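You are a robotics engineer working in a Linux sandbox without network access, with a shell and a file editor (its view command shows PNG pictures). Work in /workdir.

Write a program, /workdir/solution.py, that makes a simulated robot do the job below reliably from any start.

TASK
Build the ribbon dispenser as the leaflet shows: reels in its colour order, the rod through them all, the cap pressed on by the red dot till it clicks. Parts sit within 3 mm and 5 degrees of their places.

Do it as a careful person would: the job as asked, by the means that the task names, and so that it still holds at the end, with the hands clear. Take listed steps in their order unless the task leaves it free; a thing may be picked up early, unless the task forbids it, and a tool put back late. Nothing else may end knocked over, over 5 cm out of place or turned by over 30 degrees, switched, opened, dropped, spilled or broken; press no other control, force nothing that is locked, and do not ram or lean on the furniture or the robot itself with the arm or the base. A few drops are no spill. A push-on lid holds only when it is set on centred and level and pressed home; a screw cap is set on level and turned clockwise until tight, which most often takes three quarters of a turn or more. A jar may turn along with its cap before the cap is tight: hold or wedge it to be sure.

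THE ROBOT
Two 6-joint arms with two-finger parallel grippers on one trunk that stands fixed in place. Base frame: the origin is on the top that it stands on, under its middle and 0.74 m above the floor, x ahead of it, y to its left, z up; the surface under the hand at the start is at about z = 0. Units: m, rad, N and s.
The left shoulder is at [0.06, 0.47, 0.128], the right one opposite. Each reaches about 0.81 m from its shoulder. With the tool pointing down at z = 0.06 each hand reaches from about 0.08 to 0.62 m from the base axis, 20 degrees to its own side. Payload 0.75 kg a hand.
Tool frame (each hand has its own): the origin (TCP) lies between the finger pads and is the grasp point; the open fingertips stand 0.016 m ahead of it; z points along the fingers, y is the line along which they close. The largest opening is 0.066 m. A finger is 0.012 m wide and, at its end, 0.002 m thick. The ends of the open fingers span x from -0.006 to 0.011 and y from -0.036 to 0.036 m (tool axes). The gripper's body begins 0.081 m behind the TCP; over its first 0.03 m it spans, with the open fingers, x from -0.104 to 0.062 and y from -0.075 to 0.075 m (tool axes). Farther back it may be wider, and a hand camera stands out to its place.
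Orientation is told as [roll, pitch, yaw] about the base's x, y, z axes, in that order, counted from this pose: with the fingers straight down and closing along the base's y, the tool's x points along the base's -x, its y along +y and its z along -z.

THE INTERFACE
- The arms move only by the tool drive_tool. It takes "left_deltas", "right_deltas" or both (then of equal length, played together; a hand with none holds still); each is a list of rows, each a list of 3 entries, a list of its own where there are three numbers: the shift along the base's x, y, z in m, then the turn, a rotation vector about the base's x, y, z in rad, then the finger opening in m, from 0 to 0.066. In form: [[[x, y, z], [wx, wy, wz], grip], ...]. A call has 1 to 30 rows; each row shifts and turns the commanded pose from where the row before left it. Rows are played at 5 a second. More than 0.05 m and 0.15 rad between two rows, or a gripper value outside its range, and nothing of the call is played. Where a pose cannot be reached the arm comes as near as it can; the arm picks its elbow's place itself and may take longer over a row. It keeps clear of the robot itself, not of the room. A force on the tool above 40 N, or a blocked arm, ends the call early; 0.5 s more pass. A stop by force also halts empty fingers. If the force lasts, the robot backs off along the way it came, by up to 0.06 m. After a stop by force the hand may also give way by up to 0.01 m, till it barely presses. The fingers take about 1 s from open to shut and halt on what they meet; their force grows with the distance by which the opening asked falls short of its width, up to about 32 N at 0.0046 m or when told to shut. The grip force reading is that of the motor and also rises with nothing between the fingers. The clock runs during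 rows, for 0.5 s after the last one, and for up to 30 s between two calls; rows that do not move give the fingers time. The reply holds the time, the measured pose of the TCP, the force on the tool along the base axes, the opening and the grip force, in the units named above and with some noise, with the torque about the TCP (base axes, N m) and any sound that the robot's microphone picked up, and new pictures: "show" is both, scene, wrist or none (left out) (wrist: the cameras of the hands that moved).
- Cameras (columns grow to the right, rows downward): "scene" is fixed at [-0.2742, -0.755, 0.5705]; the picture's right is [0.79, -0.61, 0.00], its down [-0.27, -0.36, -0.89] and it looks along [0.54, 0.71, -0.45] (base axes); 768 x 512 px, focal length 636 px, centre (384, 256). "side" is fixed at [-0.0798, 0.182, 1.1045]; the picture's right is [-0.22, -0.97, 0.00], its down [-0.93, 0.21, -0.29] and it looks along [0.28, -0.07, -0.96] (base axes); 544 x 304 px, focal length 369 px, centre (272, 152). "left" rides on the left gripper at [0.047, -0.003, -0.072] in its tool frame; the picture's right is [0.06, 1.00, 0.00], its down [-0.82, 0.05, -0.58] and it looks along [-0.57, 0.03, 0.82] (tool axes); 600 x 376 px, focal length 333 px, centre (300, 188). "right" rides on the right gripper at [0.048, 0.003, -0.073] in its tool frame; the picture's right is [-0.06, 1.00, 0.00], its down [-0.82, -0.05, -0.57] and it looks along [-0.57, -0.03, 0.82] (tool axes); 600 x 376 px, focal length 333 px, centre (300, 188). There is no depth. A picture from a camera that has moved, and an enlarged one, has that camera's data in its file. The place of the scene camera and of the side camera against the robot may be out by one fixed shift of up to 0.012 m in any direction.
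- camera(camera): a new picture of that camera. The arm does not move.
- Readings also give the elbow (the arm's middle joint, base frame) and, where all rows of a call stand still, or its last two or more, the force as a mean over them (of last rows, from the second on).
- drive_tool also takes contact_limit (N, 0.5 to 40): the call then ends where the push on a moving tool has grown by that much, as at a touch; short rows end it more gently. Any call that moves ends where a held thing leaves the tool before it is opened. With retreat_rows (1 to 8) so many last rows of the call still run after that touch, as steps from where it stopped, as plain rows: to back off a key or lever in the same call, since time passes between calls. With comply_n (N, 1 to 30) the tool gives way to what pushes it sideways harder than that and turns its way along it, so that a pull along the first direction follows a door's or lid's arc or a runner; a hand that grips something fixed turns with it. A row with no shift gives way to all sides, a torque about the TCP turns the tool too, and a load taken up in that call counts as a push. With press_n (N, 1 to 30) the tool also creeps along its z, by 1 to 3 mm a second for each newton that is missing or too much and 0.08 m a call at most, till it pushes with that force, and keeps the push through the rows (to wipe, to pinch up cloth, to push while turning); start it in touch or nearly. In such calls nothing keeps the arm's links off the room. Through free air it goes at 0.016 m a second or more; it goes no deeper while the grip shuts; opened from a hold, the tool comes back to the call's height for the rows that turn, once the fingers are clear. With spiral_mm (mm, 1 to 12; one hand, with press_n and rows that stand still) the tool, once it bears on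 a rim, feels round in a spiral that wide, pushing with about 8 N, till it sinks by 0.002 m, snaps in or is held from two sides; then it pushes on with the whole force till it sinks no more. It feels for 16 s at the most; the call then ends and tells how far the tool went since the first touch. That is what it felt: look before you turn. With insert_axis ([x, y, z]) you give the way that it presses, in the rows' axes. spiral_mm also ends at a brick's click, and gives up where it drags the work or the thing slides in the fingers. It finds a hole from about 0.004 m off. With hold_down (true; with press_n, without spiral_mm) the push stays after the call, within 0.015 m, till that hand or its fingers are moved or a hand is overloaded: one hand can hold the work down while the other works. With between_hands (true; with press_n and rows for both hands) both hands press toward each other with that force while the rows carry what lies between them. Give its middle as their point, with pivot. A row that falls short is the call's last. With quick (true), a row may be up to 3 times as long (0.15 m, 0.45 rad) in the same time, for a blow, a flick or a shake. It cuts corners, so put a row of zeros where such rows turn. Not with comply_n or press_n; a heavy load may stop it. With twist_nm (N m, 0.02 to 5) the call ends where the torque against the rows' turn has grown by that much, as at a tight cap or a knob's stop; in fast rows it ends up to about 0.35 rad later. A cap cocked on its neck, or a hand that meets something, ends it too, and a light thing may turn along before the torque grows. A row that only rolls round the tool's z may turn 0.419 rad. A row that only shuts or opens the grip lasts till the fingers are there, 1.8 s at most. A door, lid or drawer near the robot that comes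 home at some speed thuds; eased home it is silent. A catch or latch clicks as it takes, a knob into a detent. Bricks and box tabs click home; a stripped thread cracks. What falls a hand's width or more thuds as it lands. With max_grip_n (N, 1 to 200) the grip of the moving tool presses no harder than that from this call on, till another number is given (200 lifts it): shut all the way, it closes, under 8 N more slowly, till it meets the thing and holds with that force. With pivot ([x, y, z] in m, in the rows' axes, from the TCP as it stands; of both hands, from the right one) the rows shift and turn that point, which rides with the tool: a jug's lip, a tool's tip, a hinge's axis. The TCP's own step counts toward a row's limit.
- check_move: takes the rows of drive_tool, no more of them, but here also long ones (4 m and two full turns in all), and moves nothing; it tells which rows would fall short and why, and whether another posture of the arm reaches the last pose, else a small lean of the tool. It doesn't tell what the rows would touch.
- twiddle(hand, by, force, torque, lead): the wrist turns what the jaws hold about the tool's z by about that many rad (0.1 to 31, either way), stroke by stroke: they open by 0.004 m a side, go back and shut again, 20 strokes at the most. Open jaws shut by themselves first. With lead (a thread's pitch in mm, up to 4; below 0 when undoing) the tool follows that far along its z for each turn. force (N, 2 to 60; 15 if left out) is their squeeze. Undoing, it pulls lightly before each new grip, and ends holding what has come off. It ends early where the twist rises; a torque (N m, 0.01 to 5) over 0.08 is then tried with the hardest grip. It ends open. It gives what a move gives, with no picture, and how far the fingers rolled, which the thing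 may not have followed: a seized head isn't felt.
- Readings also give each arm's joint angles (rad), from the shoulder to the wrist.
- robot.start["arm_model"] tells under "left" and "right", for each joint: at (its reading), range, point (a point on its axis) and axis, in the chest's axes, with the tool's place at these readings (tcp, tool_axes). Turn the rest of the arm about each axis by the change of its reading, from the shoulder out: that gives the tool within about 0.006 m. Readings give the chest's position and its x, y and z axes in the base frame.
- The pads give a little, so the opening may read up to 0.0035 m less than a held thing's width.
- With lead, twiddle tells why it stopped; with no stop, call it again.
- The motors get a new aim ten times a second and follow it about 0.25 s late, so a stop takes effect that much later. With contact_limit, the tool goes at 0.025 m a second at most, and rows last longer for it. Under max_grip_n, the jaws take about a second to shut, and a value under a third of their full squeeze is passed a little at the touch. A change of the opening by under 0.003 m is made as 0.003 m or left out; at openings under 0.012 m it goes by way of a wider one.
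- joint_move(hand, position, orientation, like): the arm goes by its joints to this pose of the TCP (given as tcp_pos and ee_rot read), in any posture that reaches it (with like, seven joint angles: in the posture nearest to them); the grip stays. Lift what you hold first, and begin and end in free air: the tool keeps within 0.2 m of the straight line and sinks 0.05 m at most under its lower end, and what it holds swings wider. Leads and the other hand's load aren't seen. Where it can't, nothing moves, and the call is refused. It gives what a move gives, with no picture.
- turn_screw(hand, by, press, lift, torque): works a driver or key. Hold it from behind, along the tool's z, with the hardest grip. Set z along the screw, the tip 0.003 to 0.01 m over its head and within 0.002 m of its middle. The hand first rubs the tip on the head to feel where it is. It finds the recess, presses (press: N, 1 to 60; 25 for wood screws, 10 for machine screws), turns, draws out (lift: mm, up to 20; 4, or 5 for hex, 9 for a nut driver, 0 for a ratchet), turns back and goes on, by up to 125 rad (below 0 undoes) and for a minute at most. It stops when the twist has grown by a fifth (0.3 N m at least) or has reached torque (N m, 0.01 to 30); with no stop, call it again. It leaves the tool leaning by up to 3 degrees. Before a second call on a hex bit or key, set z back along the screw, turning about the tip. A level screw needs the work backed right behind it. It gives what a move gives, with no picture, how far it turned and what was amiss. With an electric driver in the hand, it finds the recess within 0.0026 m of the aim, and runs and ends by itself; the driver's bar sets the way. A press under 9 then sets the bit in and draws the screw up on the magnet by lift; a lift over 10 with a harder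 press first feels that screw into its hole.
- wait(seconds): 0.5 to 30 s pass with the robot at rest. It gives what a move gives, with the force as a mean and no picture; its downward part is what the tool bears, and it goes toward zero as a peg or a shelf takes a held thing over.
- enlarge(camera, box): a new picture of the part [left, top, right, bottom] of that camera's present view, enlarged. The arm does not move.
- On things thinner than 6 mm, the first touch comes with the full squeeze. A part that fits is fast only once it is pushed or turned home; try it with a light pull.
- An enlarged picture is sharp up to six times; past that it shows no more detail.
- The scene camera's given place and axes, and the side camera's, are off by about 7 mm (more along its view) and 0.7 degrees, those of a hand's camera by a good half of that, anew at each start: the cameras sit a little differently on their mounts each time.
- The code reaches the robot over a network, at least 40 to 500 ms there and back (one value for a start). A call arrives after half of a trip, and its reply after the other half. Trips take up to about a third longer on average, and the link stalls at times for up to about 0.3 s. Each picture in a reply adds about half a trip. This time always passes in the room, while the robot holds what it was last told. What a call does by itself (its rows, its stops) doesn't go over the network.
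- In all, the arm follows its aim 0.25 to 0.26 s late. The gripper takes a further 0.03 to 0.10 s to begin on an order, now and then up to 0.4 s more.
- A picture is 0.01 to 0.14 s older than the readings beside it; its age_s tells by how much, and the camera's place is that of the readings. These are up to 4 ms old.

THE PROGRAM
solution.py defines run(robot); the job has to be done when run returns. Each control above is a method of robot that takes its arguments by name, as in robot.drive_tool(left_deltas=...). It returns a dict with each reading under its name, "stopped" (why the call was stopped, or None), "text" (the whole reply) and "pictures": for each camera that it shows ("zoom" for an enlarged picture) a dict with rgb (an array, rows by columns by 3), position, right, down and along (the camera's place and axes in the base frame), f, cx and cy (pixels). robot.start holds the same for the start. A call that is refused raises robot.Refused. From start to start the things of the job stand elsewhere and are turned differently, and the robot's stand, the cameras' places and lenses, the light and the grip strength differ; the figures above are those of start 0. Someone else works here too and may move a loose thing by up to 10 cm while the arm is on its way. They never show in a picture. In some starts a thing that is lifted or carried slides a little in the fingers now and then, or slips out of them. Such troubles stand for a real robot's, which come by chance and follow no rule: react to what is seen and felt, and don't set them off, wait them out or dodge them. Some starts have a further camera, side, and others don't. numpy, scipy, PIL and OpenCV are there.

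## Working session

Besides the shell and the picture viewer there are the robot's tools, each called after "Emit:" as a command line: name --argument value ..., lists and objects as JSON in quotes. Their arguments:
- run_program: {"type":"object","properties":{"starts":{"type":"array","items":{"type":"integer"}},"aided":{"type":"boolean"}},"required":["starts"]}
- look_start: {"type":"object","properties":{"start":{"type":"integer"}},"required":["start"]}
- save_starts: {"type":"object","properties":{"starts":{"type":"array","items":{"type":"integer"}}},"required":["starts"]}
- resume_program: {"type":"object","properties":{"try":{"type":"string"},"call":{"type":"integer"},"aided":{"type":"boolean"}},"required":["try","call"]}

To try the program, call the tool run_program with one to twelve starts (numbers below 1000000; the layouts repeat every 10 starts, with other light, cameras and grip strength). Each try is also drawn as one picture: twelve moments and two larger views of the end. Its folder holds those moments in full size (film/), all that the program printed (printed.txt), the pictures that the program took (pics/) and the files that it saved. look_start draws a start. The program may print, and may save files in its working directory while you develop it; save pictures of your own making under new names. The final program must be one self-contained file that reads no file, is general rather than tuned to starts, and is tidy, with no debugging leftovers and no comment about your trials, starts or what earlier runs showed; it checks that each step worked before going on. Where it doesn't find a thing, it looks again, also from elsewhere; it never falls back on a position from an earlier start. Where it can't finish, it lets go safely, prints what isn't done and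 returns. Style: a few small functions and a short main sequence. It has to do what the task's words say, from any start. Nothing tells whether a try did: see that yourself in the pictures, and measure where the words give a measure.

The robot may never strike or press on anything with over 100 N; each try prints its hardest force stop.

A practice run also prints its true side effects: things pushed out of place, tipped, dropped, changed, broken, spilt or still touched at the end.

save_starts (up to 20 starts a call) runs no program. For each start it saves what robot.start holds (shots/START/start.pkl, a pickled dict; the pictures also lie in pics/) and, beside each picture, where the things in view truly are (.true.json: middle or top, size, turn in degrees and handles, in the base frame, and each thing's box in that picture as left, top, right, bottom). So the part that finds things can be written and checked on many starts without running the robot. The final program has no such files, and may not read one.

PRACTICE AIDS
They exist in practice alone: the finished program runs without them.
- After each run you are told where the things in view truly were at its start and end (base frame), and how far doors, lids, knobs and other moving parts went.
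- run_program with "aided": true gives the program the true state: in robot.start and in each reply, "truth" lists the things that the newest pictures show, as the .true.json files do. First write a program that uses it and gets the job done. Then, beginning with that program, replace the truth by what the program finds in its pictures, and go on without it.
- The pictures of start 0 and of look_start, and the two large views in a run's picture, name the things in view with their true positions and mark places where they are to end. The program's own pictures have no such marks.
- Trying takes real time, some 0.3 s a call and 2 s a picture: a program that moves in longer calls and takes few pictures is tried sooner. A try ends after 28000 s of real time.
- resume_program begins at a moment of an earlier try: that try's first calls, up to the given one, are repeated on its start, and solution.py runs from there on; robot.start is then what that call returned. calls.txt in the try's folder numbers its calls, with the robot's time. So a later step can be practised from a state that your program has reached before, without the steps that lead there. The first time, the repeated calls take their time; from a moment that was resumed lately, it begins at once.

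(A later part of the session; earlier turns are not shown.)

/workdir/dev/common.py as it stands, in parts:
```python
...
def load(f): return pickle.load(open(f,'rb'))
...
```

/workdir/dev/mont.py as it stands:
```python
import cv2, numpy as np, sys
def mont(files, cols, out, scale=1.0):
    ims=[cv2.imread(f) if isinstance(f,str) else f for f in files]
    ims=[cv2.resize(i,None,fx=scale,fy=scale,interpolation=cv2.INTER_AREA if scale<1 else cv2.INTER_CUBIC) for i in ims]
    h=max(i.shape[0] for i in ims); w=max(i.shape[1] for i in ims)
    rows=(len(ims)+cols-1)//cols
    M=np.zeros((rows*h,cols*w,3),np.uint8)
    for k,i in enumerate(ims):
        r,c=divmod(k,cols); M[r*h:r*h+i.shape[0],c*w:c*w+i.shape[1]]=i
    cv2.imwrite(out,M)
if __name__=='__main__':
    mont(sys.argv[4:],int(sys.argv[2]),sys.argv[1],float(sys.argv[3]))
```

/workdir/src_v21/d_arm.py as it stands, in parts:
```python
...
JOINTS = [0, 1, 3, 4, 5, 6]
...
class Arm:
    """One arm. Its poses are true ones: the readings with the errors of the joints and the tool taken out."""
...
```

```bash
cd /workdir; cat src/b_shapes.py src/c_fit.py src/e_see.py
```

```text
# ---------------------------------------------------------------- the kit (x runs along the rod, toward the red dot)

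def base_shape():
    shape = Shape().box((-100, 100), (-50, 50), (0, 18)).outline(ring(np.array([89, -35, 18]), Z, 6.35), Z)
    for k in (-1, 1):
        shape.box((-73.35, 73.35), (10 + k * 17.1, 10 + k * 23.9), (18, 25.7))
        shape.outline([(k * x, 10 + y, 18) for x, y in [(73.7, -20.3), (86.3, -20.3), (86.3, 20.3), (73.7, 20.3)]], Z)
        shape.lathe((k * 65, -39, 18), Z, [(0, 7), (3, 7)], standing=True)
        shape.lathe((k * 65, -39, 18), Z, [(3, 2.95), (14.7, 2.95), (17, 1.85)], standing=True)
    for x in (-39.85, 0, 39.85):
        shape.box((x - 5.55, x + 5.55), (-6.8, 26.8), (18, 28.5))
    return shape


def cheek_shape():
    """The origin is the middle of the hole."""
    arch = [(27.9 * np.cos(a), 27.9 * np.sin(a)) for a in np.linspace(0, np.pi, 13)] + [(-27.9, -31), (27.9, -31)]
    shape = Shape().solid(np.array([(x, y, z) for y, z in arch for x in (-5.95, 5.95)]))
    shape.box((-5.95, 5.95), (-20, 20), (-41, -31), standing=False)
    shape.dots = shape.dots[(np.abs(shape.dots[:, 2] + 31) > 0.1) | (np.abs(shape.dots[:, 1]) > 20.1)]
    return shape.outline(ring(5.95 * X, X, 5), X).outline(ring(-5.95 * X, X, 5), -X)


def reel_shape():
    shape = Shape().lathe((0, 0, 0), X, [(-10.5, 26.2), (10.5, 26.2)])
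    for k in (-1, 1):
        shape.lathe((0, 0, 0), X, [(k * 12, 28), (k * 10.5, 28)])
        shape.outline(ring(k * 12 * X, X, 7.55), k * X).outline(ring(k * 12 * X, X, 15), k * X)
    return shape


def rod_shape():
    """The origin is where the shaft leaves the knob."""
    shape = Shape().lathe((0, 0, 0), X, [(0, 3.95), (185, 3.95), (187, 2.2)])
    return shape.lathe((0, 0, 0), X, [(-26, 7), (-22, 11), (-3, 11), (0, 9)])


def cap_shape():
    return Shape().lathe((0, 0, 0), X, [(-12.5, 11), (8.5, 11), (12.5, 7)]).outline(ring(-12.5 * X, X, 4.5), -X)


def bar_shape():
    shape = Shape().box((-78, 78), (-9, 9), (-6, 6), standing=False)
    for x, k in itertools.product((-65, 65), (-1, 1)):
        shape.outline(ring(np.array([x, 0, 6 * k]), Z, 3.5), k * Z)
    return shape


def board_shape():
    shape = Shape().box((-125, -5), (-40, 40), (0, 18)).box((-5, 125), (-40, 40), (0, 7.8))
    return shape.box((15, 24.5), (-40, 40), (7.8, 18)).box((105.5, 115), (-40, 40), (7.8, 18))


def cradle_shape():
    shape = Shape().box((-125, 125), (-32, 32), (0, 6.5))
    return shape.box((-125, 125), (-23.9, -17.3), (6.5, 15.7)).box((-125, 125), (17.3, 23.9), (6.5, 15.7))


def rod_rest_shape():
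    shape = Shape().box((-80, 80), (-20, 20), (0, 6.5))
    for x, k in itertools.product((-55, 55), (-1, 1)):
        shape.box((x - 5, x + 5), (k * 4.8, k * 20), (6.5, 24))
    return shape.box((-60, -50), (-5, 5), (6, 20), edges=False).box((50, 60), (-5, 5), (6, 20), edges=False)


def cap_rest_shape():
    shape = Shape().box((-20, 20), (-20, 20), (0, 8))
    return shape.box((-20, 20), (-14, -8), (8, 12.5)).box((-20, 20), (8, 14), (8, 12.5))


def finger_shape(opening):
    """Both fingers in the tool's frame, as the hand's own camera sees them."""
    shape = Shape()
    for k in (-1, 1):
        def at(x, y, z):
            return np.array([x, k * (opening / 2 + y), z])
        for a, b in [(at(7.4, 0, 16), at(-2.4, 0, 16)), (at(-2.4, 0, 16), at(-20.7, 5.1, -34.2)),
                     (at(7.4, 1.85, 16), at(13.5, 15.2, -14.1))]:
            shape.edge(a, b, -Z, -Z)
    return shape


def hand_cover(opening):
    """The hand with a margin round it: no edge is looked for behind this."""
    shape = Shape().box((-106, 64), (-77, 77), (-250, -79), edges=False)
    for k in (-1, 1):
        wedge = [(x, y, 17) for x in (-3.5, 8.5) for y in (-1, 3)] + [(x, y, -35) for x in (-22, 19) for y in (4, 26)]
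        knuckle = list(itertools.product((-30, 30), (4.5, 70), (-38, -60)))
        for points in (wedge, knuckle):
            shape.solid(np.array(points) * [1, k, 1] + k * opening / 2 * Y, edges=False)
    return shape


BASE, CHEEK, REEL, ROD, CAP, BAR = base_shape(), cheek_shape(), reel_shape(), rod_shape(), cap_shape(), bar_shape()
BOARD, CRADLE, ROD_REST, CAP_REST = board_shape(), cradle_shape(), rod_rest_shape(), cap_rest_shape()


# ---------------------------------------------------------------- fitting shapes to pictures

class Body:
    """A shape at a pose. A fit may move it by about its slack (mm and degrees, own axes), and with its carrier."""

    def __init__(self, shape, at, slack=None, carrier=None):
        self.shape, self.pose, self.guess, self.slack, self.carrier = shape, at, at, slack, carrier
        self.match, self.seen, self.doubt = 0.0, 0.0, None


class View:
    """A picture and the pose of its camera (x to the right, y down, z ahead)."""

    def __init__(self, picture, at):
        self.pose, self.rgb = at, picture["rgb"]
        self.image = cv2.GaussianBlur(np.sqrt(self.rgb.astype(np.float32) + 4) * 16, (0, 0), 0.8)
        self.f, self.centre = picture["f"], np.array([picture["cx"], picture["cy"]]) - 0.5
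        self.size = np.array(self.rgb.shape[1::-1])

    def project(self, points):
        local = carry(inv(self.pose), points)
        return self.f * local[..., :2] / np.maximum(local[..., 2:], 1e-3) + self.centre

    def inside(self, pixels, margin=0):
        return np.all((pixels >= margin) & (pixels <= self.size - 1 - margin), axis=-1)

    def sample(self, pixels, image=None):
        pixels = pixels.astype(np.float32)
        image = self.image if image is None else image
        return cv2.remap(image, pixels[..., 0], pixels[..., 1], cv2.INTER_LINEAR, borderMode=cv2.BORDER_REPLICATE)


def visible_edges(view, body, bodies):
    """The body's edge points that the view shows: their own coordinates, pixel normals and pixel lengths."""
    dots = body.shape.dots
    to_eye = unit(carry(inv(body.pose), view.pose[:3, 3]) - dots[:, :3])
    front, other = (dots[:, 6:9] * to_eye).sum(1), (dots[:, 9:12] * to_eye).sum(1)
    dots = dots[np.where(dots[:, 12] > 0, front * other < 0, np.maximum(front, other) > 0.03)]
    dots = dots[view.inside(view.project(carry(body.pose, dots[:, :3])), 3)]
    dots = dots[~hidden(view.pose[:3, 3], carry(body.pose, dots[:, :3]), bodies)]
    pixels = view.project(carry(body.pose, dots[:, :3]))
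    along = view.project(carry(body.pose, dots[:, :3] + dots[:, 3:6] * dots[:, 13:])) - pixels
    return dots[:, :3], unit(along[:, ::-1] * [1, -1]), np.linalg.norm(along, axis=1)


def edge_candidates(view, pixels, normals, reach):
    """The four strongest colour steps along each normal, as offsets in pixels and strengths."""
    steps = np.arange(-reach - 1, reach + 1.01, 0.5)
    line = pixels[:, None] + steps[None, :, None] * normals[:, None]
    side = normals[:, None, ::-1] * [1, -1]
    colours = sum(view.sample(line + k * side) for k in (-1.5, 0, 1.5)) / 3
    slope = np.linalg.norm(colours[:, 2:] - colours[:, :-2], axis=2)
    before, here, after = slope[:, :-2], slope[:, 1:-1], slope[:, 2:]
    strength = np.where((here >= before) & (here > after), here, 0)
    offset = steps[2:-2] + 0.25 * (before - after) / np.minimum(before - 2 * here + after, -1e-6)
    best = np.argsort(-strength, axis=1)[:, :4]
    return np.take_along_axis(offset, best, 1), np.take_along_axis(strength, best, 1)


class Trace:
    """The edge points of one body in one view, with the places where the picture may show them."""

    def __init__(self, view, body, bodies, reach):
        self.view, self.body = view, body
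        self.points, self.normals, length = visible_edges(view, body, bodies)
        self.share = np.minimum(length / 4, 1)
        if len(self.points):
            self.pixels = view.project(carry(body.pose, self.points))
            self.offsets, strength = edge_candidates(view, self.pixels, self.normals, reach)
            self.trust = np.clip(strength - 1.5, 0, None) ** 2 / (strength ** 2 + 25)

    def misses(self, spread):
        """How far the likeliest colour step lies from each edge point, and how much it counts."""
        moved = ((self.view.project(carry(self.body.pose, self.points)) - self.pixels) * self.normals).sum(1)
        misses = self.offsets - moved[:, None]
        weights = self.trust * np.exp(-0.5 * (misses / spread) ** 2)
        rows, best = np.arange(len(misses)), weights.argmax(1)
        return misses[rows, best], weights[rows, best]

    def slopes(self, mover):
        """The pixels by which the edge points move along their normals as that body moves."""
        if mover not in (self.body, self.body.carrier):
            return np.zeros((len(self.points), 6))
        world = carry(self.body.pose, self.points)
        local = carry(inv(self.view.pose), world)
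        pull = np.c_[self.normals, -(self.normals * local[:, :2]).sum(1) / local[:, 2]] * self.view.f / local[:, 2:]
        pull = pull @ self.view.pose[:3, :3].T @ mover.pose[:3, :3]
        return np.c_[pull, np.cross(carry(inv(mover.pose), world), pull)]


def fit(views, bodies, covers, reaches=(10, 5, 3)):
    """Move the bodies until their edges lie on those in the pictures."""
    stiffness = np.concatenate([body.slack * RADIANS for body in bodies]) ** -2.0
    for reach in reaches:
        traces = [Trace(view, body, [*bodies, *covers], reach) for view in views for body in bodies]
        traces = [trace for trace in traces if len(trace.points)]
        for spread in reach * np.array([0.6, 0.5, 0.4, 0.3, 0.25, 0.25]):
            normal = np.diag(stiffness)
            right = -stiffness * np.concatenate([twist(inv(body.guess) @ body.pose) for body in bodies])
            for trace in traces:
                misses, weights = trace.misses(spread)
                slopes = np.hstack([trace.slopes(body) for body in bodies])
                weighted = slopes.T * weights * trace.share / spread ** 2
                normal, right = normal + weighted @ slopes, right + weighted @ misses
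            for body, step in zip(bodies, np.linalg.solve(normal, right).reshape(-1, 6)):
                motion = body.pose @ untwist(step) @ inv(body.pose)
                body.pose = motion @ body.pose
                for load in (other for other in bodies if other.carrier is body):
                    load.pose, load.guess = motion @ load.pose, motion @ load.guess
    for body, doubt in zip(bodies, np.sqrt(np.diag(np.linalg.inv(normal))).reshape(-1, 6)):
        own = [trace for trace in traces if trace.body is body]
        body.doubt, body.seen = doubt, sum(trace.share.sum() for trace in own)
        body.match = sum(trace.share @ np.minimum(3 * trace.misses(1.0)[1], 1) for trace in own) / max(body.seen, 1)


def fitted(views, shape, guess, covers, slack, reaches=(10, 5, 3)):
    body = Body(shape, guess, slack)
    fit(views, [body], covers, reaches)
    return body


def merit(body):
    return body.match * body.seen ** 0.25


def best_fit(views, shape, guesses, covers, slack, good=0.9):
    """Fit from the first guess and, unless that fits well, from the others: one of those must do clearly better."""
    body = fitted(views, shape, guesses[0], covers, slack)
    if body.match > good:
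        return body
    rival = max((fitted(views, shape, guess, covers, slack) for guess in guesses[1:]), key=merit)
    return rival if merit(rival) > 1.05 * merit(body) and rival.match > body.match else body


# ---------------------------------------------------------------- finding things by colour and outline

HUES = {"red": (-2, 10, 0.35), "dark": (19, 10.5, 0.13), "pale": (34.5, 6.5, 0.18),
        "yellow": (48, 8, 0.35), "green": (128, 25, 0.2), "blue": (223, 15, 0.3)}
TABLE = np.mgrid[-90:430:5, -520:520:5, :1].reshape(3, -1).T


def colour_mask(view, colour):
    """Where the picture has this colour, with the pale table top taken as white."""
    image = cv2.GaussianBlur(view.rgb.astype(np.float32), (0, 0), 1) + 1
    low, high = image.min(axis=2), image.max(axis=2)
    white = np.median(image[(low > 0.6 * high) & (low >= 0.75 * np.percentile(low, 97))], axis=0)
    hue, saturation, value = cv2.split(cv2.cvtColor(image / white, cv2.COLOR_RGB2HSV))
    middle, width, least = HUES[colour]
    return (np.abs((hue - middle + 180) % 360 - 180) < width) & (saturation > least) & (value > 0.08)


def silhouette(view, bodies):
    mask = np.zeros(view.rgb.shape[:2], np.uint8)
    for body in bodies:
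        for corners in body.shape.corners:
            pixels = view.project(carry(body.pose, corners))
            if np.abs(pixels).max() < 1e5:
                cv2.fillConvexPoly(mask, cv2.convexHull(pixels.round().astype(np.int32)), 1)
    return mask > 0


def colour_evidence(view, colour, covers):
    """+1 where the picture has the colour, -1 where it has not, 0 behind the covers and on its rim."""
    evidence = np.where(colour_mask(view, colour), 1, -1) * ~silhouette(view, covers)
    evidence[[0, -1]] = evidence[:, [0, -1]] = 0
    return evidence.astype(np.float32)


def probes(shape):
    """Points just inside a shape, and points on a wider outline round it."""
    dots = shape.dots[np.linspace(0, len(shape.dots) - 1, 90).astype(int)]
    inner = dots[:, :3] - 2.5 * unit(dots[:, 6:9] + dots[:, 9:12])
    low, high = dots[:, :3].min(axis=0), dots[:, :3].max(axis=0)
    return inner, (dots[:, :3] + 12 * (2 * dots[:, :3] - low - high) / (high - low) * [1, 1, 0.3])[::2]


def colour_guesses(view, shape, evidence, lie):
    """The poses, lying so on the table, at which the shape covers a patch of the colour best: some for each patch."""
    inner, outer = (carry(lie, points) for points in probes(shape))
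    patches = cv2.connectedComponents((cv2.dilate(evidence, np.ones((7, 7))) > 0).astype(np.uint8))[1]
    places = TABLE[view.inside(view.project(TABLE + inner.mean(axis=0) * Z))]
    labels = patches[tuple(view.project(places + inner.mean(axis=0) * Z).astype(int).T[::-1])]
    places, labels = places[labels > 0], labels[labels > 0]
    turns = [turn(Z, yaw) @ shift(*-inner.mean(axis=0)[:2]) for yaw in range(0, 360, 10)] if len(places) else []
    scores = np.array([sum(weight * view.sample(view.project(places[:, None] + carry(turned, points)), evidence).mean(axis=1)
                           for weight, points in ((1, inner), (-0.5, outer))) for turned in turns])
    guesses = []
    for label in sorted(set(labels), key=lambda label: -scores[:, labels == label].max())[:4]:
        own, ranked = [], np.where(labels == label, scores, 0)
        for i, j in zip(*np.unravel_index(np.argsort(-ranked, axis=None)[:300], ranked.shape)):
            guess = pose(places[j]) @ turns[i] @ lie
            if ranked[i, j] > 0.4 and len(own) < 8 and all(np.any(np.greater(gap(guess, g), (16, 15))) for g in own):
                own.append(guess)
        guesses += own
    return guesses


def search(view, shape, colour, height, covers, slack=(10, 10, 1, 1, 1, 8), whole=None):
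    """The best fit of the shape (or of a whole that it carries) to a patch of its colour, apart from the covers."""
    def new(bodies):
        return [body for body in bodies if all(gap(body.pose, cover.pose)[0] > 20 for cover in covers)]

    guesses = colour_guesses(view, shape, colour_evidence(view, colour, covers), shift(z=height))
    rough = new(fitted([view], whole or shape, guess, covers, slack, (16, 10, 5, 3)) for guess in guesses)
    steps = (-12, -6, 0, 6, 12)
    return max(new(best_fit([view], body.shape, around(body.pose, steps, steps), covers, slack, good=0.95)
                   for body in sorted(rough, key=merit)[-2:]), key=merit, default=None)
```

```bash
cd /workdir; cat src/f_bench.py; cat dev/z_debug.py; cat /tmp/ed.py; cat dev/t1.py dev/common.py; ls runs | tail -30
```

```text
# ---------------------------------------------------------------- what is where

REEL_ORDER = ("red", "yellow", "green", "blue")
AXIS = shift(0, 10, 48.5)
ARM_DOUBT = np.r_[[0.03] * 6, 1, 1, 1, 0.01, 0.01, 0.01]
SHAFT_HOLD, KNOB_HOLD = (52, 0, 6), (-15, 0, 0)


@dataclass(eq=False)
class Part:
    """A part of the kit. It lies loose at a pose, is in a hand, or is on the base at a pose in the base's frame."""

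    name: str
    shape: Shape
    colour: str
    heights: tuple      # of its origin: on its rest, and on the bare table
    width: float        # between the fingers
    holds: list         # the tool's place on it, its lean and its roll round the part, the best first
    seat: np.ndarray    # its place in the base's frame
    play: tuple         # how freely it lies there
    clear: tuple        # the offset from the seat at which it is clear of everything
    pose = on_base = in_hand = hand = taken = None


def kit():
    def holds(place, leans, roll=0):
        return [(place, lean, roll) for lean in leans]

    cheeks = [Part("cheek", CHEEK, "pale", (49, 41), 56, holds((0, 0, -3), (20, 25, 30, 15, 35, 10, 0, -8)),
                   AXIS @ shift(x), (0.5, 0.3, 0.5, 0.5, 1, 0.5), (x / 40, 0, 35)) for x in (-80, 80)]
    reel_holds = holds((0, 0, 3), (20, 25, 15, 30)) + holds((0, 0, 10), (15, 5, -10), -28) + holds((0, 0, 3), (10, 0))
    reels = [Part(f"{colour} reel", REEL, colour, (38, 28), 55, reel_holds,
                  AXIS @ shift(x), (2, 0.5, 0.5, 1, 1.5, 1.5), (-6 * int(x / 60), 0, 70))
             for colour, x in zip(REEL_ORDER, (-60, -20, 20, 60))]
    rod = Part("rod", ROD, "dark", (24, 11), 8, holds(SHAFT_HOLD, (15, 10, 20, 5, 0, -5)),
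               AXIS @ shift(-86), (3, 1, 1.5, 1, 1, 0.7), (-222, 0, 0))
    cap = Part("cap", CAP, "red", (20, 11), 22, holds((4, 0, 12.5), (20, 15, 10, 5, 0, -5, -10)),
               AXIS @ shift(99), (3, 1, 1, 1, 2, 2), (35, 0, 0))
    bar_holds = [hold for roll in (0, -13, -26) for hold in holds((0, 0, 13.5), (5, -5, 12, -10), roll)]
    bar = Part("guide bar", BAR, "dark", (24, 6), 18, bar_holds,
               shift(0, -39, 27), (0.7, 0.7, 3, 2, 2, 0.5), (0, -4, 45))
    return cheeks, reels, rod, cap, bar


class Bench:
    def __init__(self, robot):
        self.left, self.right = Arm(robot, "left"), Arm(robot, "right")
        self.cheeks, self.reels, self.rod, self.cap, self.bar = kit()
        self.parts = [*self.cheeks, *self.reels, self.rod, self.cap, self.bar]
        self.base = self.level = self.helper = self.post = None
        self.lost = True
        self.doubt = np.diag(np.r_[ARM_DOUBT, ARM_DOUBT, 100, 100, 1] ** 2)

    def where(self, part):
        if part.hand:
            return part.hand.at @ part.in_hand
        return part.pose if part.on_base is None else self.base @ part.on_base

    def off_seat(self, part):
        """How far the part is from its place, in millimetres and degrees."""
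        return twist(inv(self.base @ part.seat) @ self.where(part)) / RADIANS

    def threaded(self, part):
        return part is self.rod and self.off_seat(part)[0] > -183 and np.linalg.norm(self.off_seat(part)[1:3]) < 15

    def other(self, arm):
        return self.left if arm is self.right else self.right

    def held(self, arm):
        return next((part for part in self.parts if part.hand is arm), None)

    def placed(self):
        return [part for part in self.parts if part.on_base is not None]

    def assembly(self):
        """The base and what is on it, as one shape."""
        shape = Shape().add(BASE, pose())
        for part in self.placed():
            shape.add(part.shape, part.on_base)
        return shape

    def covers(self, but=()):
        """Everything known that may hide something from a camera."""
        bodies = [Body(part.shape, self.where(part)) for part in self.parts
                  if part not in but and self.where(part) is not None]
        bodies += [Body(BASE, self.base)] if self.base is not None and BASE not in but else []
        return [Body(hand_cover(arm.opening), arm.at) for arm in (self.left, self.right)] + bodies

    def learn(self, arm, seen):
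        """The base lies flat and mostly stays put: what a sight of it says against that is an error of the arm."""
        if self.level is None:
            self.level = shift(*seen.pose[:2, 3]) @ turn(Z, heading(seen.pose))
        tool, slopes = arm.at, np.zeros((6, 27))
        own = np.hstack([arm.chain(arm.joints + arm.errors[:6])[1], np.kron(np.eye(2), tool[:3, :3])])
        own[:3] += np.cross(own[3:].T, seen.pose[:3, 3] - tool[:3, 3]).T
        slopes[:, np.arange(12) + 12 * (arm is self.right)], slopes[[0, 1, 5], [24, 25, 26]] = -own, 1
        to_base = np.kron(np.eye(2), self.level[:3, :3].T)
        slopes, miss = to_base @ slopes, to_base @ way(self.level, seen.pose)
        noise = np.diag((2 * seen.doubt) ** 2 + (RADIANS * [0.4, 0.4, 0.4, 0.15, 0.15, 0.15]) ** 2)
        for push in ([0.3, 0.3, 0.002], [100, 100, 1]):
            doubt = self.doubt + np.diag(np.r_[np.zeros(24), push] ** 2)
            weights = np.linalg.inv(slopes @ doubt @ slopes.T + noise)
            say("   learn", arm.side, miss / RADIANS, "chi", miss @ weights @ miss)
            if miss @ weights @ miss < 25:
                gain = doubt @ slopes.T @ weights
                step, self.doubt = gain @ miss, doubt - gain @ slopes @ doubt
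                self.left.errors, self.right.errors = self.left.errors + step[:12], self.right.errors + step[12:24]
                self.level = moved(self.level, np.r_[step[24:26], 0, 0, 0, step[26]])
                break
        self.base = arm.at @ inv(tool) @ seen.pose

    def locate(self, view, slack=2, sweep=True):
        """The base as the view shows it, with the parts on it as further landmarks."""
        at, slack = self.base, slack * np.array([1, 1, 1, 0.3, 0.3, 0.5])
        covers = self.covers(but=[BASE, *self.placed()])
        if sweep:
            guesses = around(at, (-3, 3), (-2, 2)) + around(at, range(-18, 19, 6), range(-12, 13, 6))
            at = best_fit([view], self.assembly(), guesses, covers, slack, good=0.87).pose
        base = Body(BASE, at, slack)
        bodies = [base, *(Body(part.shape, at @ part.on_base, part.play, base) for part in self.placed())]
        fit([view], bodies, covers, (5, 3) if sweep else (10, 5, 3))
        note(f"sight {tw(inv(self.base) @ base.pose).round(1)}", view, bodies, covers)
        if sweep and sum((body.match - 0.63) * body.seen for body in bodies) <= 0:
            self.lost = True
            raise Trouble("the base is not where it was")
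        return base

    def sight(self, arm, slack=2, sweep=True):
        """A picture by this hand, in which the base is found; its camera's pose is given in the base's frame."""
        view = arm.look()
        base = self.locate(view, slack, sweep)
        view.pose = inv(base.pose) @ view.pose
        self.learn(arm, base)
        return view

    def follow(self):
        """See how far the base has slid since the last watch, by the helper's camera, which has stood still."""
        view = self.helper.look()
        view.pose = self.post
        self.base = self.base @ untwist(twist(inv(self.base) @ self.locate(view).pose) * [1, 1, 0, 0, 0, 1])

    def measure(self, part, views, guesses, slack):
        """Fit a part that is in a hand or on the base to the pictures. Tells whether they show it."""
        body = best_fit(views, part.shape, guesses, self.covers(but=[part]), slack)
        for view in views: note(f"measure {part.name} {tw(inv(guesses[0]) @ body.pose).round(1)}", view, [body], self.covers(but=[part]))
        shown = body.match > 0.65 and body.seen > 20
        if shown and part.hand:
            part.in_hand = inv(part.hand.at) @ body.pose
        elif shown:
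            part.on_base = inv(self.base) @ body.pose
        return shown

    def watch(self, arm):
        """See where the base is, and how the part in this hand sits in it; the helper adds a second picture."""
        part = self.held(arm)
        if self.helper and self.threaded(part):
            return self.follow()
        views = [self.sight(self.helper), self.sight(arm, sweep=False)] if self.helper else [self.sight(arm)]
        for view in views:
            view.pose = self.base @ view.pose
        self.post = views[0].pose
        if part and not self.threaded(part):
            size = np.linalg.norm(carry(part.in_hand, part.shape.dots[:, :3]), axis=1).max()
            slips = around(self.where(part), (-5, 0, 5), (0,), (-4, 0, 4, 8), np.arange(-2, 3) * 280 / size, arm.at)
            if not self.measure(part, views, slips, (2, 0.7, 2, 1.5, 3, 1.5)):
                raise Trouble(f"the {part.name} is not seen in the fingers")
        return views


import pickle as _pickle, time as _time
np.set_printoptions(precision=2, suppress=True, linewidth=200, legacy='1.25')
_S = dict(n=0, calls=0, t=0, moves=[])
_LOG = open('log.txt', 'w')
def tw(T): return twist(T) / RADIANS
def say(*a): print(f"[c{_S['calls']} t{_S['t']:.0f} p{_time.process_time():.0f}]", *[round(float(x), 2) if isinstance(x, float) else x for x in a], flush=True, file=_LOG)
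def _name(shape):
    return next((k for k, v in globals().items() if v is shape and k.isupper()), None)
def _pack(b, bodies):
    d = dict(b.__dict__); d['shape'] = _name(b.shape) or b.shape; d['carrier'] = bodies.index(b.carrier) if b.carrier in bodies else None
    if not isinstance(d['shape'], str): d['shape'] = dict(b.shape.__dict__)
    return d
def note(label, view, bodies, covers):
    _S['n'] += 1; bodies = list(bodies)
    say(f"#{_S['n']}", label, [f"{_name(b.shape)} {b.match:.2f}/{b.seen:.0f}" + (f" {tw(inv(b.guess) @ b.pose).round(1)}" if i == 0 or b.carrier is None else "") for i, b in enumerate(bodies)])
    _pickle.dump(dict(label=label, jpg=cv2.imencode('.png', view.rgb)[1], f=view.f, centre=view.centre, pose=view.pose, bodies=[_pack(b, bodies) for b in bodies], covers=[_pack(b, []) for b in covers], truth=_S.get('truth')), open(f"n{_S['n']:03d}.pkl", 'wb'))
class _Spy:
    def __init__(self, robot): self._r = robot; self.start = robot.start; self.Refused = robot.Refused
    def __getattr__(self, name):
        f = getattr(self._r, name)
        def call(**kw):
            r = f(**kw); _S['calls'] += 1; _S['t'] = r.get('time_s', _S['t'])
            if r.get('truth'): _S['truth'] = r['truth']
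            extra = {k: v for k, v in r.items() if not k.startswith(('left_', 'right_', 'chest', 'left joints', 'right joints')) and k not in ('text', 'pictures', 'truth', 'time_s') and v}
            extra.pop('stops so far', None)
            if extra and name != 'check_move': say('  <<', name, extra)
            if 'left the tool' in str(r.get('stopped')) and 'truth' in self.start:
                say('   DROP at', r['left_tcp_pos'], r['right_tcp_pos'])
                self._r.wait(seconds=2); _S['calls'] += 1
                for cam in ('left' if 'left hand' in r['stopped'] else 'right', 'scene'):
                    T = self._r.camera(camera=cam)['truth']; _S['calls'] += 1
                    for t in (T['things'] if isinstance(T, dict) else T):
                        if any(w in t['name'] for w in ('cheek', 'satin', 'bar', 'reel rod', 'rod cap')): say('   DROP', cam, t['name'], t['centre'], t.get('yaw'), t.get('tilt'))
            return r
        return call
_move = Arm.move
def _logged(self, *goals, **kw):
    q0, band = self.joints, self.band
    _move(self, *goals, **kw)
    _S['moves'].append(dict(side=self.side, call=_S['calls'], q0=q0, q=self.joints, goal=goals[-1], at=self.at, band=band, kw=kw, aim=self.aim, err=self.errors, force=self.force, sag=self.sag))
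Arm.move = _logged
_run = run
def run(robot):
    try: _run(_Spy(robot))
    finally: _pickle.dump(_S['moves'], open('moves.pkl', 'wb'))
_watch = Bench.watch
def _watched(self, arm, *a, **k):
    r = _watch(self, arm, *a, **k)
    for p in self.parts:
        if p.hand and _S.get('truth'):
            w = self.where(p) @ shift(80.5 if p is self.rod else 0, 0, -6.5 if p.shape is CHEEK else 0)
            T = _S['truth']; T = T['things'] if isinstance(T, dict) else T
            t = min(T, key=lambda t: np.linalg.norm(1e3 * np.array(t['centre']) - w[:3, 3]))
            say('   truth', t['name'], 'est-true', w[:3, 3] - 1e3 * np.array(t['centre']), 'yaw', t['yaw'], 'tilt', t['tilt'], 'est pitch', np.degrees(np.arcsin(w[2, 0])))
    return r
Bench.watch = _watched
def _save(bench, index):
    side = lambda a: a.side if a else None
    st = dict(arms={a.side: {k: v for k, v in a.__dict__.items() if k != 'robot'} for a in (bench.left, bench.right)},
              parts=[dict(pose=p.pose, on_base=p.on_base, in_hand=p.in_hand, taken=p.taken, hand=side(p.hand)) for p in bench.parts],
              bench={k: v for k, v in bench.__dict__.items() if k in ('base', 'level', 'lost', 'doubt', 'post')}, helper=side(bench.helper), index=index, calls=_S['calls'])
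    _pickle.dump(st, open(f"state{index}.pkl", 'wb'))
    say('STEP', index, 'call', _S['calls'])
_persist = persist
_RESUME = None
def persist(bench, step, arm, part):
    index = _S['step'] = _S.get('step', -1) + 1
    if _RESUME and index < _RESUME['index']: return True
    _save(bench, index)
    return _persist(bench, step, arm, part)
_binit = Bench.__init__
def _bench_init(self, robot):
    global _RESUME
    import os
    if not os.path.exists('/workdir/dev/resume.pkl'): return _binit(self, robot)
    _RESUME = st = _pickle.load(open('/workdir/dev/resume.pkl', 'rb'))
    _ainit = Arm.__init__
    def ainit(a, robot, side): a.__dict__.update(st['arms'][side]); a.robot = robot
    Arm.__init__ = ainit; _binit(self, robot); Arm.__init__ = _ainit
    arms = {'left': self.left, 'right': self.right, None: None}
    for p, d in zip(self.parts, st['parts']): p.__dict__.update(d); p.hand = arms[d['hand']]
    self.__dict__.update(st['bench']); self.helper = arms[st['helper']]; _S['calls'] = st['calls']
Bench.__init__ = _bench_init
def sub(f,a,b):
    f='/workdir/src/'+f if not f.startswith('/') else f
    s=open(f).read(); assert s.count(a)==1,(f,s.count(a),a); open(f,'w').write(s.replace(a,b))
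def between(f,a,b,new):
    f='/workdir/src/'+f
    s=open(f).read(); i=s.index(a); j=s.index(b,i) if b else len(s); open(f,'w').write(s[:i]+new+s[j:])
from common import *
import json
def pic(run,n,side):
    j=json.load(open(f'/workdir/runs/{run}/pics/{n}_{side}.json')); j['rgb']=cv2.imread(f'/workdir/runs/{run}/pics/{n}_{side}.png')[...,::-1].copy()
    return View(j,campose(j))
if __name__=='__main__':
  st=load('/workdir/runs/029_start106/state1.pkl'); A=st['arms']['right']
  arm=Arm.__new__(Arm); arm.__dict__.update(A)
  ims=[]
  for n in ('070','074'):
    v=pic('027_start106',n,'right')
    told=v.pose@inv(CAMERA_MOUNT['right']); q=arm.solve(told,arm.joints); at=arm.tool(q); v.pose=at@arm.eye
    base=st['bench']['base']; covers=[Body(hand_cover(66),at),Body(BASE,base),Body(CHEEK,base@AXIS@shift(-80))]
    b=search(v,CHEEK,'pale',49,covers)
    print(n,b and (b.match,b.seen,tw(b.pose)))
    ims.append(overlay(v,[b] if b else [],covers,1.2))
  mont(ims,2,'m1.png')
import sys,pickle,glob,os
sys.path.insert(0,'/workdir/dev')
from mont import mont
for _f in sorted(glob.glob('/workdir/src/[a-y]_*.py')): exec(compile(open(_f).read(),_f,'exec'),globals())
np.set_printoptions(precision=2,suppress=True,linewidth=190)
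def load(f): return pickle.load(open(f,'rb'))
def note(*a): pass
say=print
def campose(p):
    R=np.c_[p['right'],p['down'],p['along']]; u,_,v=np.linalg.svd(R); return pose(np.array(p['position'])*1e3,u@v)
def tw(T): return twist(T)/RADIANS
def overlay(view,bodies,covers=(),scale=1,label=''):
    im=cv2.resize(np.ascontiguousarray(view.rgb[...,::-1]),None,fx=scale,fy=scale,interpolation=cv2.INTER_CUBIC)
    for b in bodies:
        t=Trace(view,b,[*bodies,*covers],3)
        if not len(t.points): continue
        m,w=t.misses(1.0)
        for p,ww in zip(t.pixels,w):
            q=((p+0.5)*scale-0.5)*16
            cv2.circle(im,(int(q[0]),int(q[1])),8,(0,255,0) if ww>0.15 else (255,0,255),-1,cv2.LINE_AA,4)
    cv2.putText(im,label,(3,14),0,0.5,(0,255,255),1)
    return im
def unpack(d):
    b=Body(None,None); b.__dict__.update(d)
    if isinstance(d['shape'],str): b.name=d['shape']; b.shape=globals()[d['shape']]
    else: b.name='?'; b.shape=Shape(); b.shape.__dict__.update(d['shape'])
    return b
def rundir(r): return r if os.path.isdir(r) else sorted(glob.glob(f'/workdir/runs/{r}*'))[-1]
def getnote(run,n):
    d=load(f'{rundir(run)}/n{int(n):03d}.pkl')
    v=View(dict(rgb=cv2.imdecode(d['jpg'],1),f=d['f'],cx=d['centre'][0]+.5,cy=d['centre'][1]+.5),d['pose'])
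    B=[unpack(b) for b in d['bodies']]
    for b in B: b.carrier=None if b.carrier is None else B[b.carrier]
    return v,B,[unpack(b) for b in d['covers']],d
023_start32
023_start35
023_start46
024_start32
025_start32
026_start40
026_start41
026_start42
026_start43
026_start44
026_start45
026_start47
026_start48
026_start49
026_start50
026_start51
026_start52
027_start100
027_start101
027_start102
027_start103
027_start104
027_start105
027_start106
027_start107
027_start108
027_start109
029_start102
029_start106
029_start108
```

```bash
cd /workdir/dev; cat ../runs/027_start104/printed.txt | tail -20; ls ../shots | tr '\n' ' '; cat > t2.py <<'E'
from common import *
class R: pass
for s in sorted(os.listdir('/workdir/shots'),key=int):
    st=load(f'/workdir/shots/{s}/start.pkl'); r=R(); r.start=st
    out=[]
    for side in ('left','right'):
        raw=np.array(st[f'{side}_joint angles'])[JOINTS]
        try:
            a=Arm(r,side); out.append(f"{side} {np.array(st[side+'_tcp_pos'])*1e3} el {raw[2]:.2f} d {np.abs(a.joints-raw).max():.4f}")
        except Exception as e: out.append(f"{side} FAIL {np.array(st[side+'_tcp_pos'])*1e3} {raw}")
    print(s,*out)
print(st['arm_model']['right'])
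E
python3 t2.py
```

```text
Traceback (most recent call last):
  File "solution.py", line 1249, in run
    bench = Bench(robot)
  File "solution.py", line 642, in __init__
    self.left, self.right = Arm(robot, "left"), Arm(robot, "right")
                                                ~~~^^^^^^^^^^^^^^^^
  File "solution.py", line 405, in __init__
    self.read(robot.start)
    ~~~~~~~~~^^^^^^^^^^^^^
  File "solution.py", line 430, in read
    self.joints = self.solve(told, np.array(reply[f"{self.side}_joint angles"])[JOINTS])
                  ~~~~~~~~~~^^^^^^^^^^^^^^^^^^^^^^^^^^^^^^^^^^^^^^^^^^^^^^^^^^^^^^^^^^^^
  File "solution.py", line 425, in solve
    raise Trouble(f"the {self.side} arm does not reach far enough")
<run_path>.Trouble: the right arm does not reach far enough
0 1 10 104 11 12 13 14 15 16 17 18 19 2 200 201 202 203 204 205 206 207 208 209 210 211 212 213 214 215 216 217 218 219 3 4 5 6 7 8 9 0 left [323.4 495.  283.6] el 1.69 d 0.0015 right [ 395.9 -469.6  204.4] el 1.73 d 0.0019
1 left [271.2 228.2 334.8] el 1.28 d 0.0013 right [352.2 -38.7 215. ] el 0.55 d 0.0030
2 left [362.  209.9 216.3] el 1.43 d 0.0010 right [346.9 -71.6 214.5] el 0.88 d 0.0018
3 left [324.3 265.1 280.9] el 1.47 d 0.0023 right [288.  -34.5 214.8] el 0.88 d 0.0018
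4 left [330.2 349.1 323.6] el 1.43 d 0.0019 right [ 395.5 -470.4  204.3] el 1.73 d 0.0010
5 left [344.5 286.8 243.7] el 1.59 d 0.0025 right [351.  -44.7 214. ] el 0.62 d 0.0023
6 left [307.5 400.9 346. ] el 1.45 d 0.0011 right [ 396.1 -469.9  204.2] el 1.73 d 0.0010
7 left [366.4 316.4 265.9] el 1.49 d 0.0018 right [289.7  -5.  214. ] el 0.58 d 0.0016
8 left [382.5 413.2 303.5] el 1.40 d 0.0012 right [ 395.7 -469.8  204.9] el 1.73 d 0.0020
9 left [336.3 378.8 310.6] el 1.50 d 0.0011 right [ 396.1 -469.4  204.8] el 1.73 d 0.0012
10 left [315.7 475.9 330. ] el 1.52 d 0.0019 right [290.2   6.1 214.3] el 0.38 d 0.0012
11 left [319.3 376.6 305. ] el 1.57 d 0.0009 right [ 396.1 -469.6  205. ] el 1.73 d 0.0006
12 left [290.6 203.2 279.7] el 1.40 d 0.0024 right [351.2 -46.7 213.8] el 0.64 d 0.0013
13 left [354.3 350.  258.9] el 1.61 d 0.0013 right [290.  -12.1 214.9] el 0.66 d 0.0015
14 left [332.6 341.7 278.8] el 1.60 d 0.0028 right [ 395.5 -470.5  204.4] el 1.73 d 0.0012
15 left [380.2 388.3 275.3] el 1.50 d 0.0012 right [ 395.8 -470.3  204.2] el 1.73 d 0.0022
16 left [263.3 325.8 338.4] el 1.51 d 0.0009 right [ 396.3 -469.9  204.3] el 1.73 d 0.0007
17 left [400.6 396.  265.2] el 1.48 d 0.0006 right [290.   -0.2 213.9] el 0.50 d 0.0012
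18 left [314.  445.1 296.9] el 1.67 d 0.0013 right [ 395.9 -469.9  205. ] el 1.73 d 0.0010
19 left [283.4 439.7 344.4] el 1.54 d 0.0013 right [ 396.1 -469.5  204.9] el 1.73 d 0.0010
104 left [385.4 377.6 279.7] el 1.46 d 0.0007 right FAIL [353.3 -26.5 213.7] [0.99 0.88 0.2  0.   2.07 0.98]
200 left [298.6 411.8 268.4] el 1.80 d 0.0021 right [290.1   6.9 213.4] el 0.35 d 0.0045
201 left [271.7 318.8 311.7] el 1.59 d 0.0012 right [ 395.8 -469.6  205.1] el 1.73 d 0.0007
202 left [359.1 215.  216.6] el 1.46 d 0.0013 right [346.6 -72.7 214.6] el 0.89 d 0.0010
203 left [360.8 317.2 281.2] el 1.46 d 0.0019 right [351.6 -44.  214.5] el 0.61 d 0.0067
204 left [375.3 429.1 285.5] el 1.51 d 0.0020 right [289.8 -15.1 214.5] el 0.69 d 0.0017
205 left [326.9 310.4 272.7] el 1.59 d 0.0021 right [289.8  -9.9 214.2] el 0.64 d 0.0037
206 left [256.8 330.8 347.5] el 1.49 d 0.0012 right [ 396.1 -469.9  204.3] el 1.73 d 0.0010
207 left [343.4 301.3 293.8] el 1.43 d 0.0017 right [ 396.5 -469.8  204.4] el 1.73 d 0.0010
208 left [311.7 406.4 319.5] el 1.56 d 0.0021 right [ 395.8 -469.8  205. ] el 1.73 d 0.0006
209 left [294.9 369.1 309.2] el 1.62 d 0.0010 right [ 395.9 -469.5  204.9] el 1.73 d 0.0011
210 left [284.5 444.2 305.4] el 1.71 d 0.0016 right [ 395.8 -469.4  204.1] el 1.73 d 0.0019
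211 left [338.9 391.4 272.4] el 1.66 d 0.0014 right [ 396.  -469.5  205.1] el 1.73 d 0.0012
212 left [381.1 254.1 216.8] el 1.49 d 0.0018 right [342.8 -88.1 214.7] el 1.00 d 0.0010
213 left [352.6 279.6 216.8] el 1.64 d 0.0011 right [353.5 -26.6 216.3] el 0.26 d 0.0278
214 left [301.8 289.9 324. ] el 1.41 d 0.0014 right [ 395.6 -470.5  204.3] el 1.73 d 0.0012
215 left [299.6 292.9 325.5] el 1.41 d 0.0015 right [288.8 -22.2 214.2] el 0.77 d 0.0040
216 left [290.2 302.1 343.9] el 1.37 d 0.0008 right [ 396.2 -470.1  204.3] el 1.73 d 0.0013
217 left [310.5 281.3 333.8] el 1.32 d 0.0022 right [289.5 -14.5 214.2] el 0.69 d 0.0027
218 left [322.1 394.8 288.5] el 1.65 d 0.0018 right [290.2   3.9 214.8] el 0.43 d 0.0052
219 left [319.8 447.8 242.4] el 1.85 d 0.0011 right [ 396.3 -469.6  204.7] el 1.73 d 0.0029
{'at': [0.00175, -0.06737, 0.0, 1.72753, -0.00017, 1.49156, -0.00052], 'range': [[-3.05433, 3.05433], [-1.81514, 1.22173], [0.0, 0.0], [0.03491, 3.10669], [-3.05433, 3.05433], [-1.8326, 2.19911], [-3.05433, 3.05433]], 'point': [[0.06, -0.47, -0.048], [0.06, -0.47, 0.0], [0.06, -0.47, 0.0], [0.0992, -0.4699, 0.3034], [0.2984, -0.4696, 0.2855], [0.398, -0.4694, 0.2766], [0.397, -0.4694, 0.1719]], 'axis': [[0.0, 0.0, 1.0], [-0.0017, 1.0, 0.0], [0.0, 0.0, 0.0], [-0.0017, 1.0, 0.0], [0.996, 0.0017, -0.0892], [-0.0018, 1.0, -0.0003], [-0.0102, -0.0003, -0.9999]], 'slides': [False, False, False, False, False, False, False], 'tcp': [0.3961, -0.4695, 0.0769], 'tool_axes': [[-1.0, -0.0014, 0.0094], [-0.0014, 1.0, -0.0003], [-0.0094, -0.0003, -1.0]]}
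```

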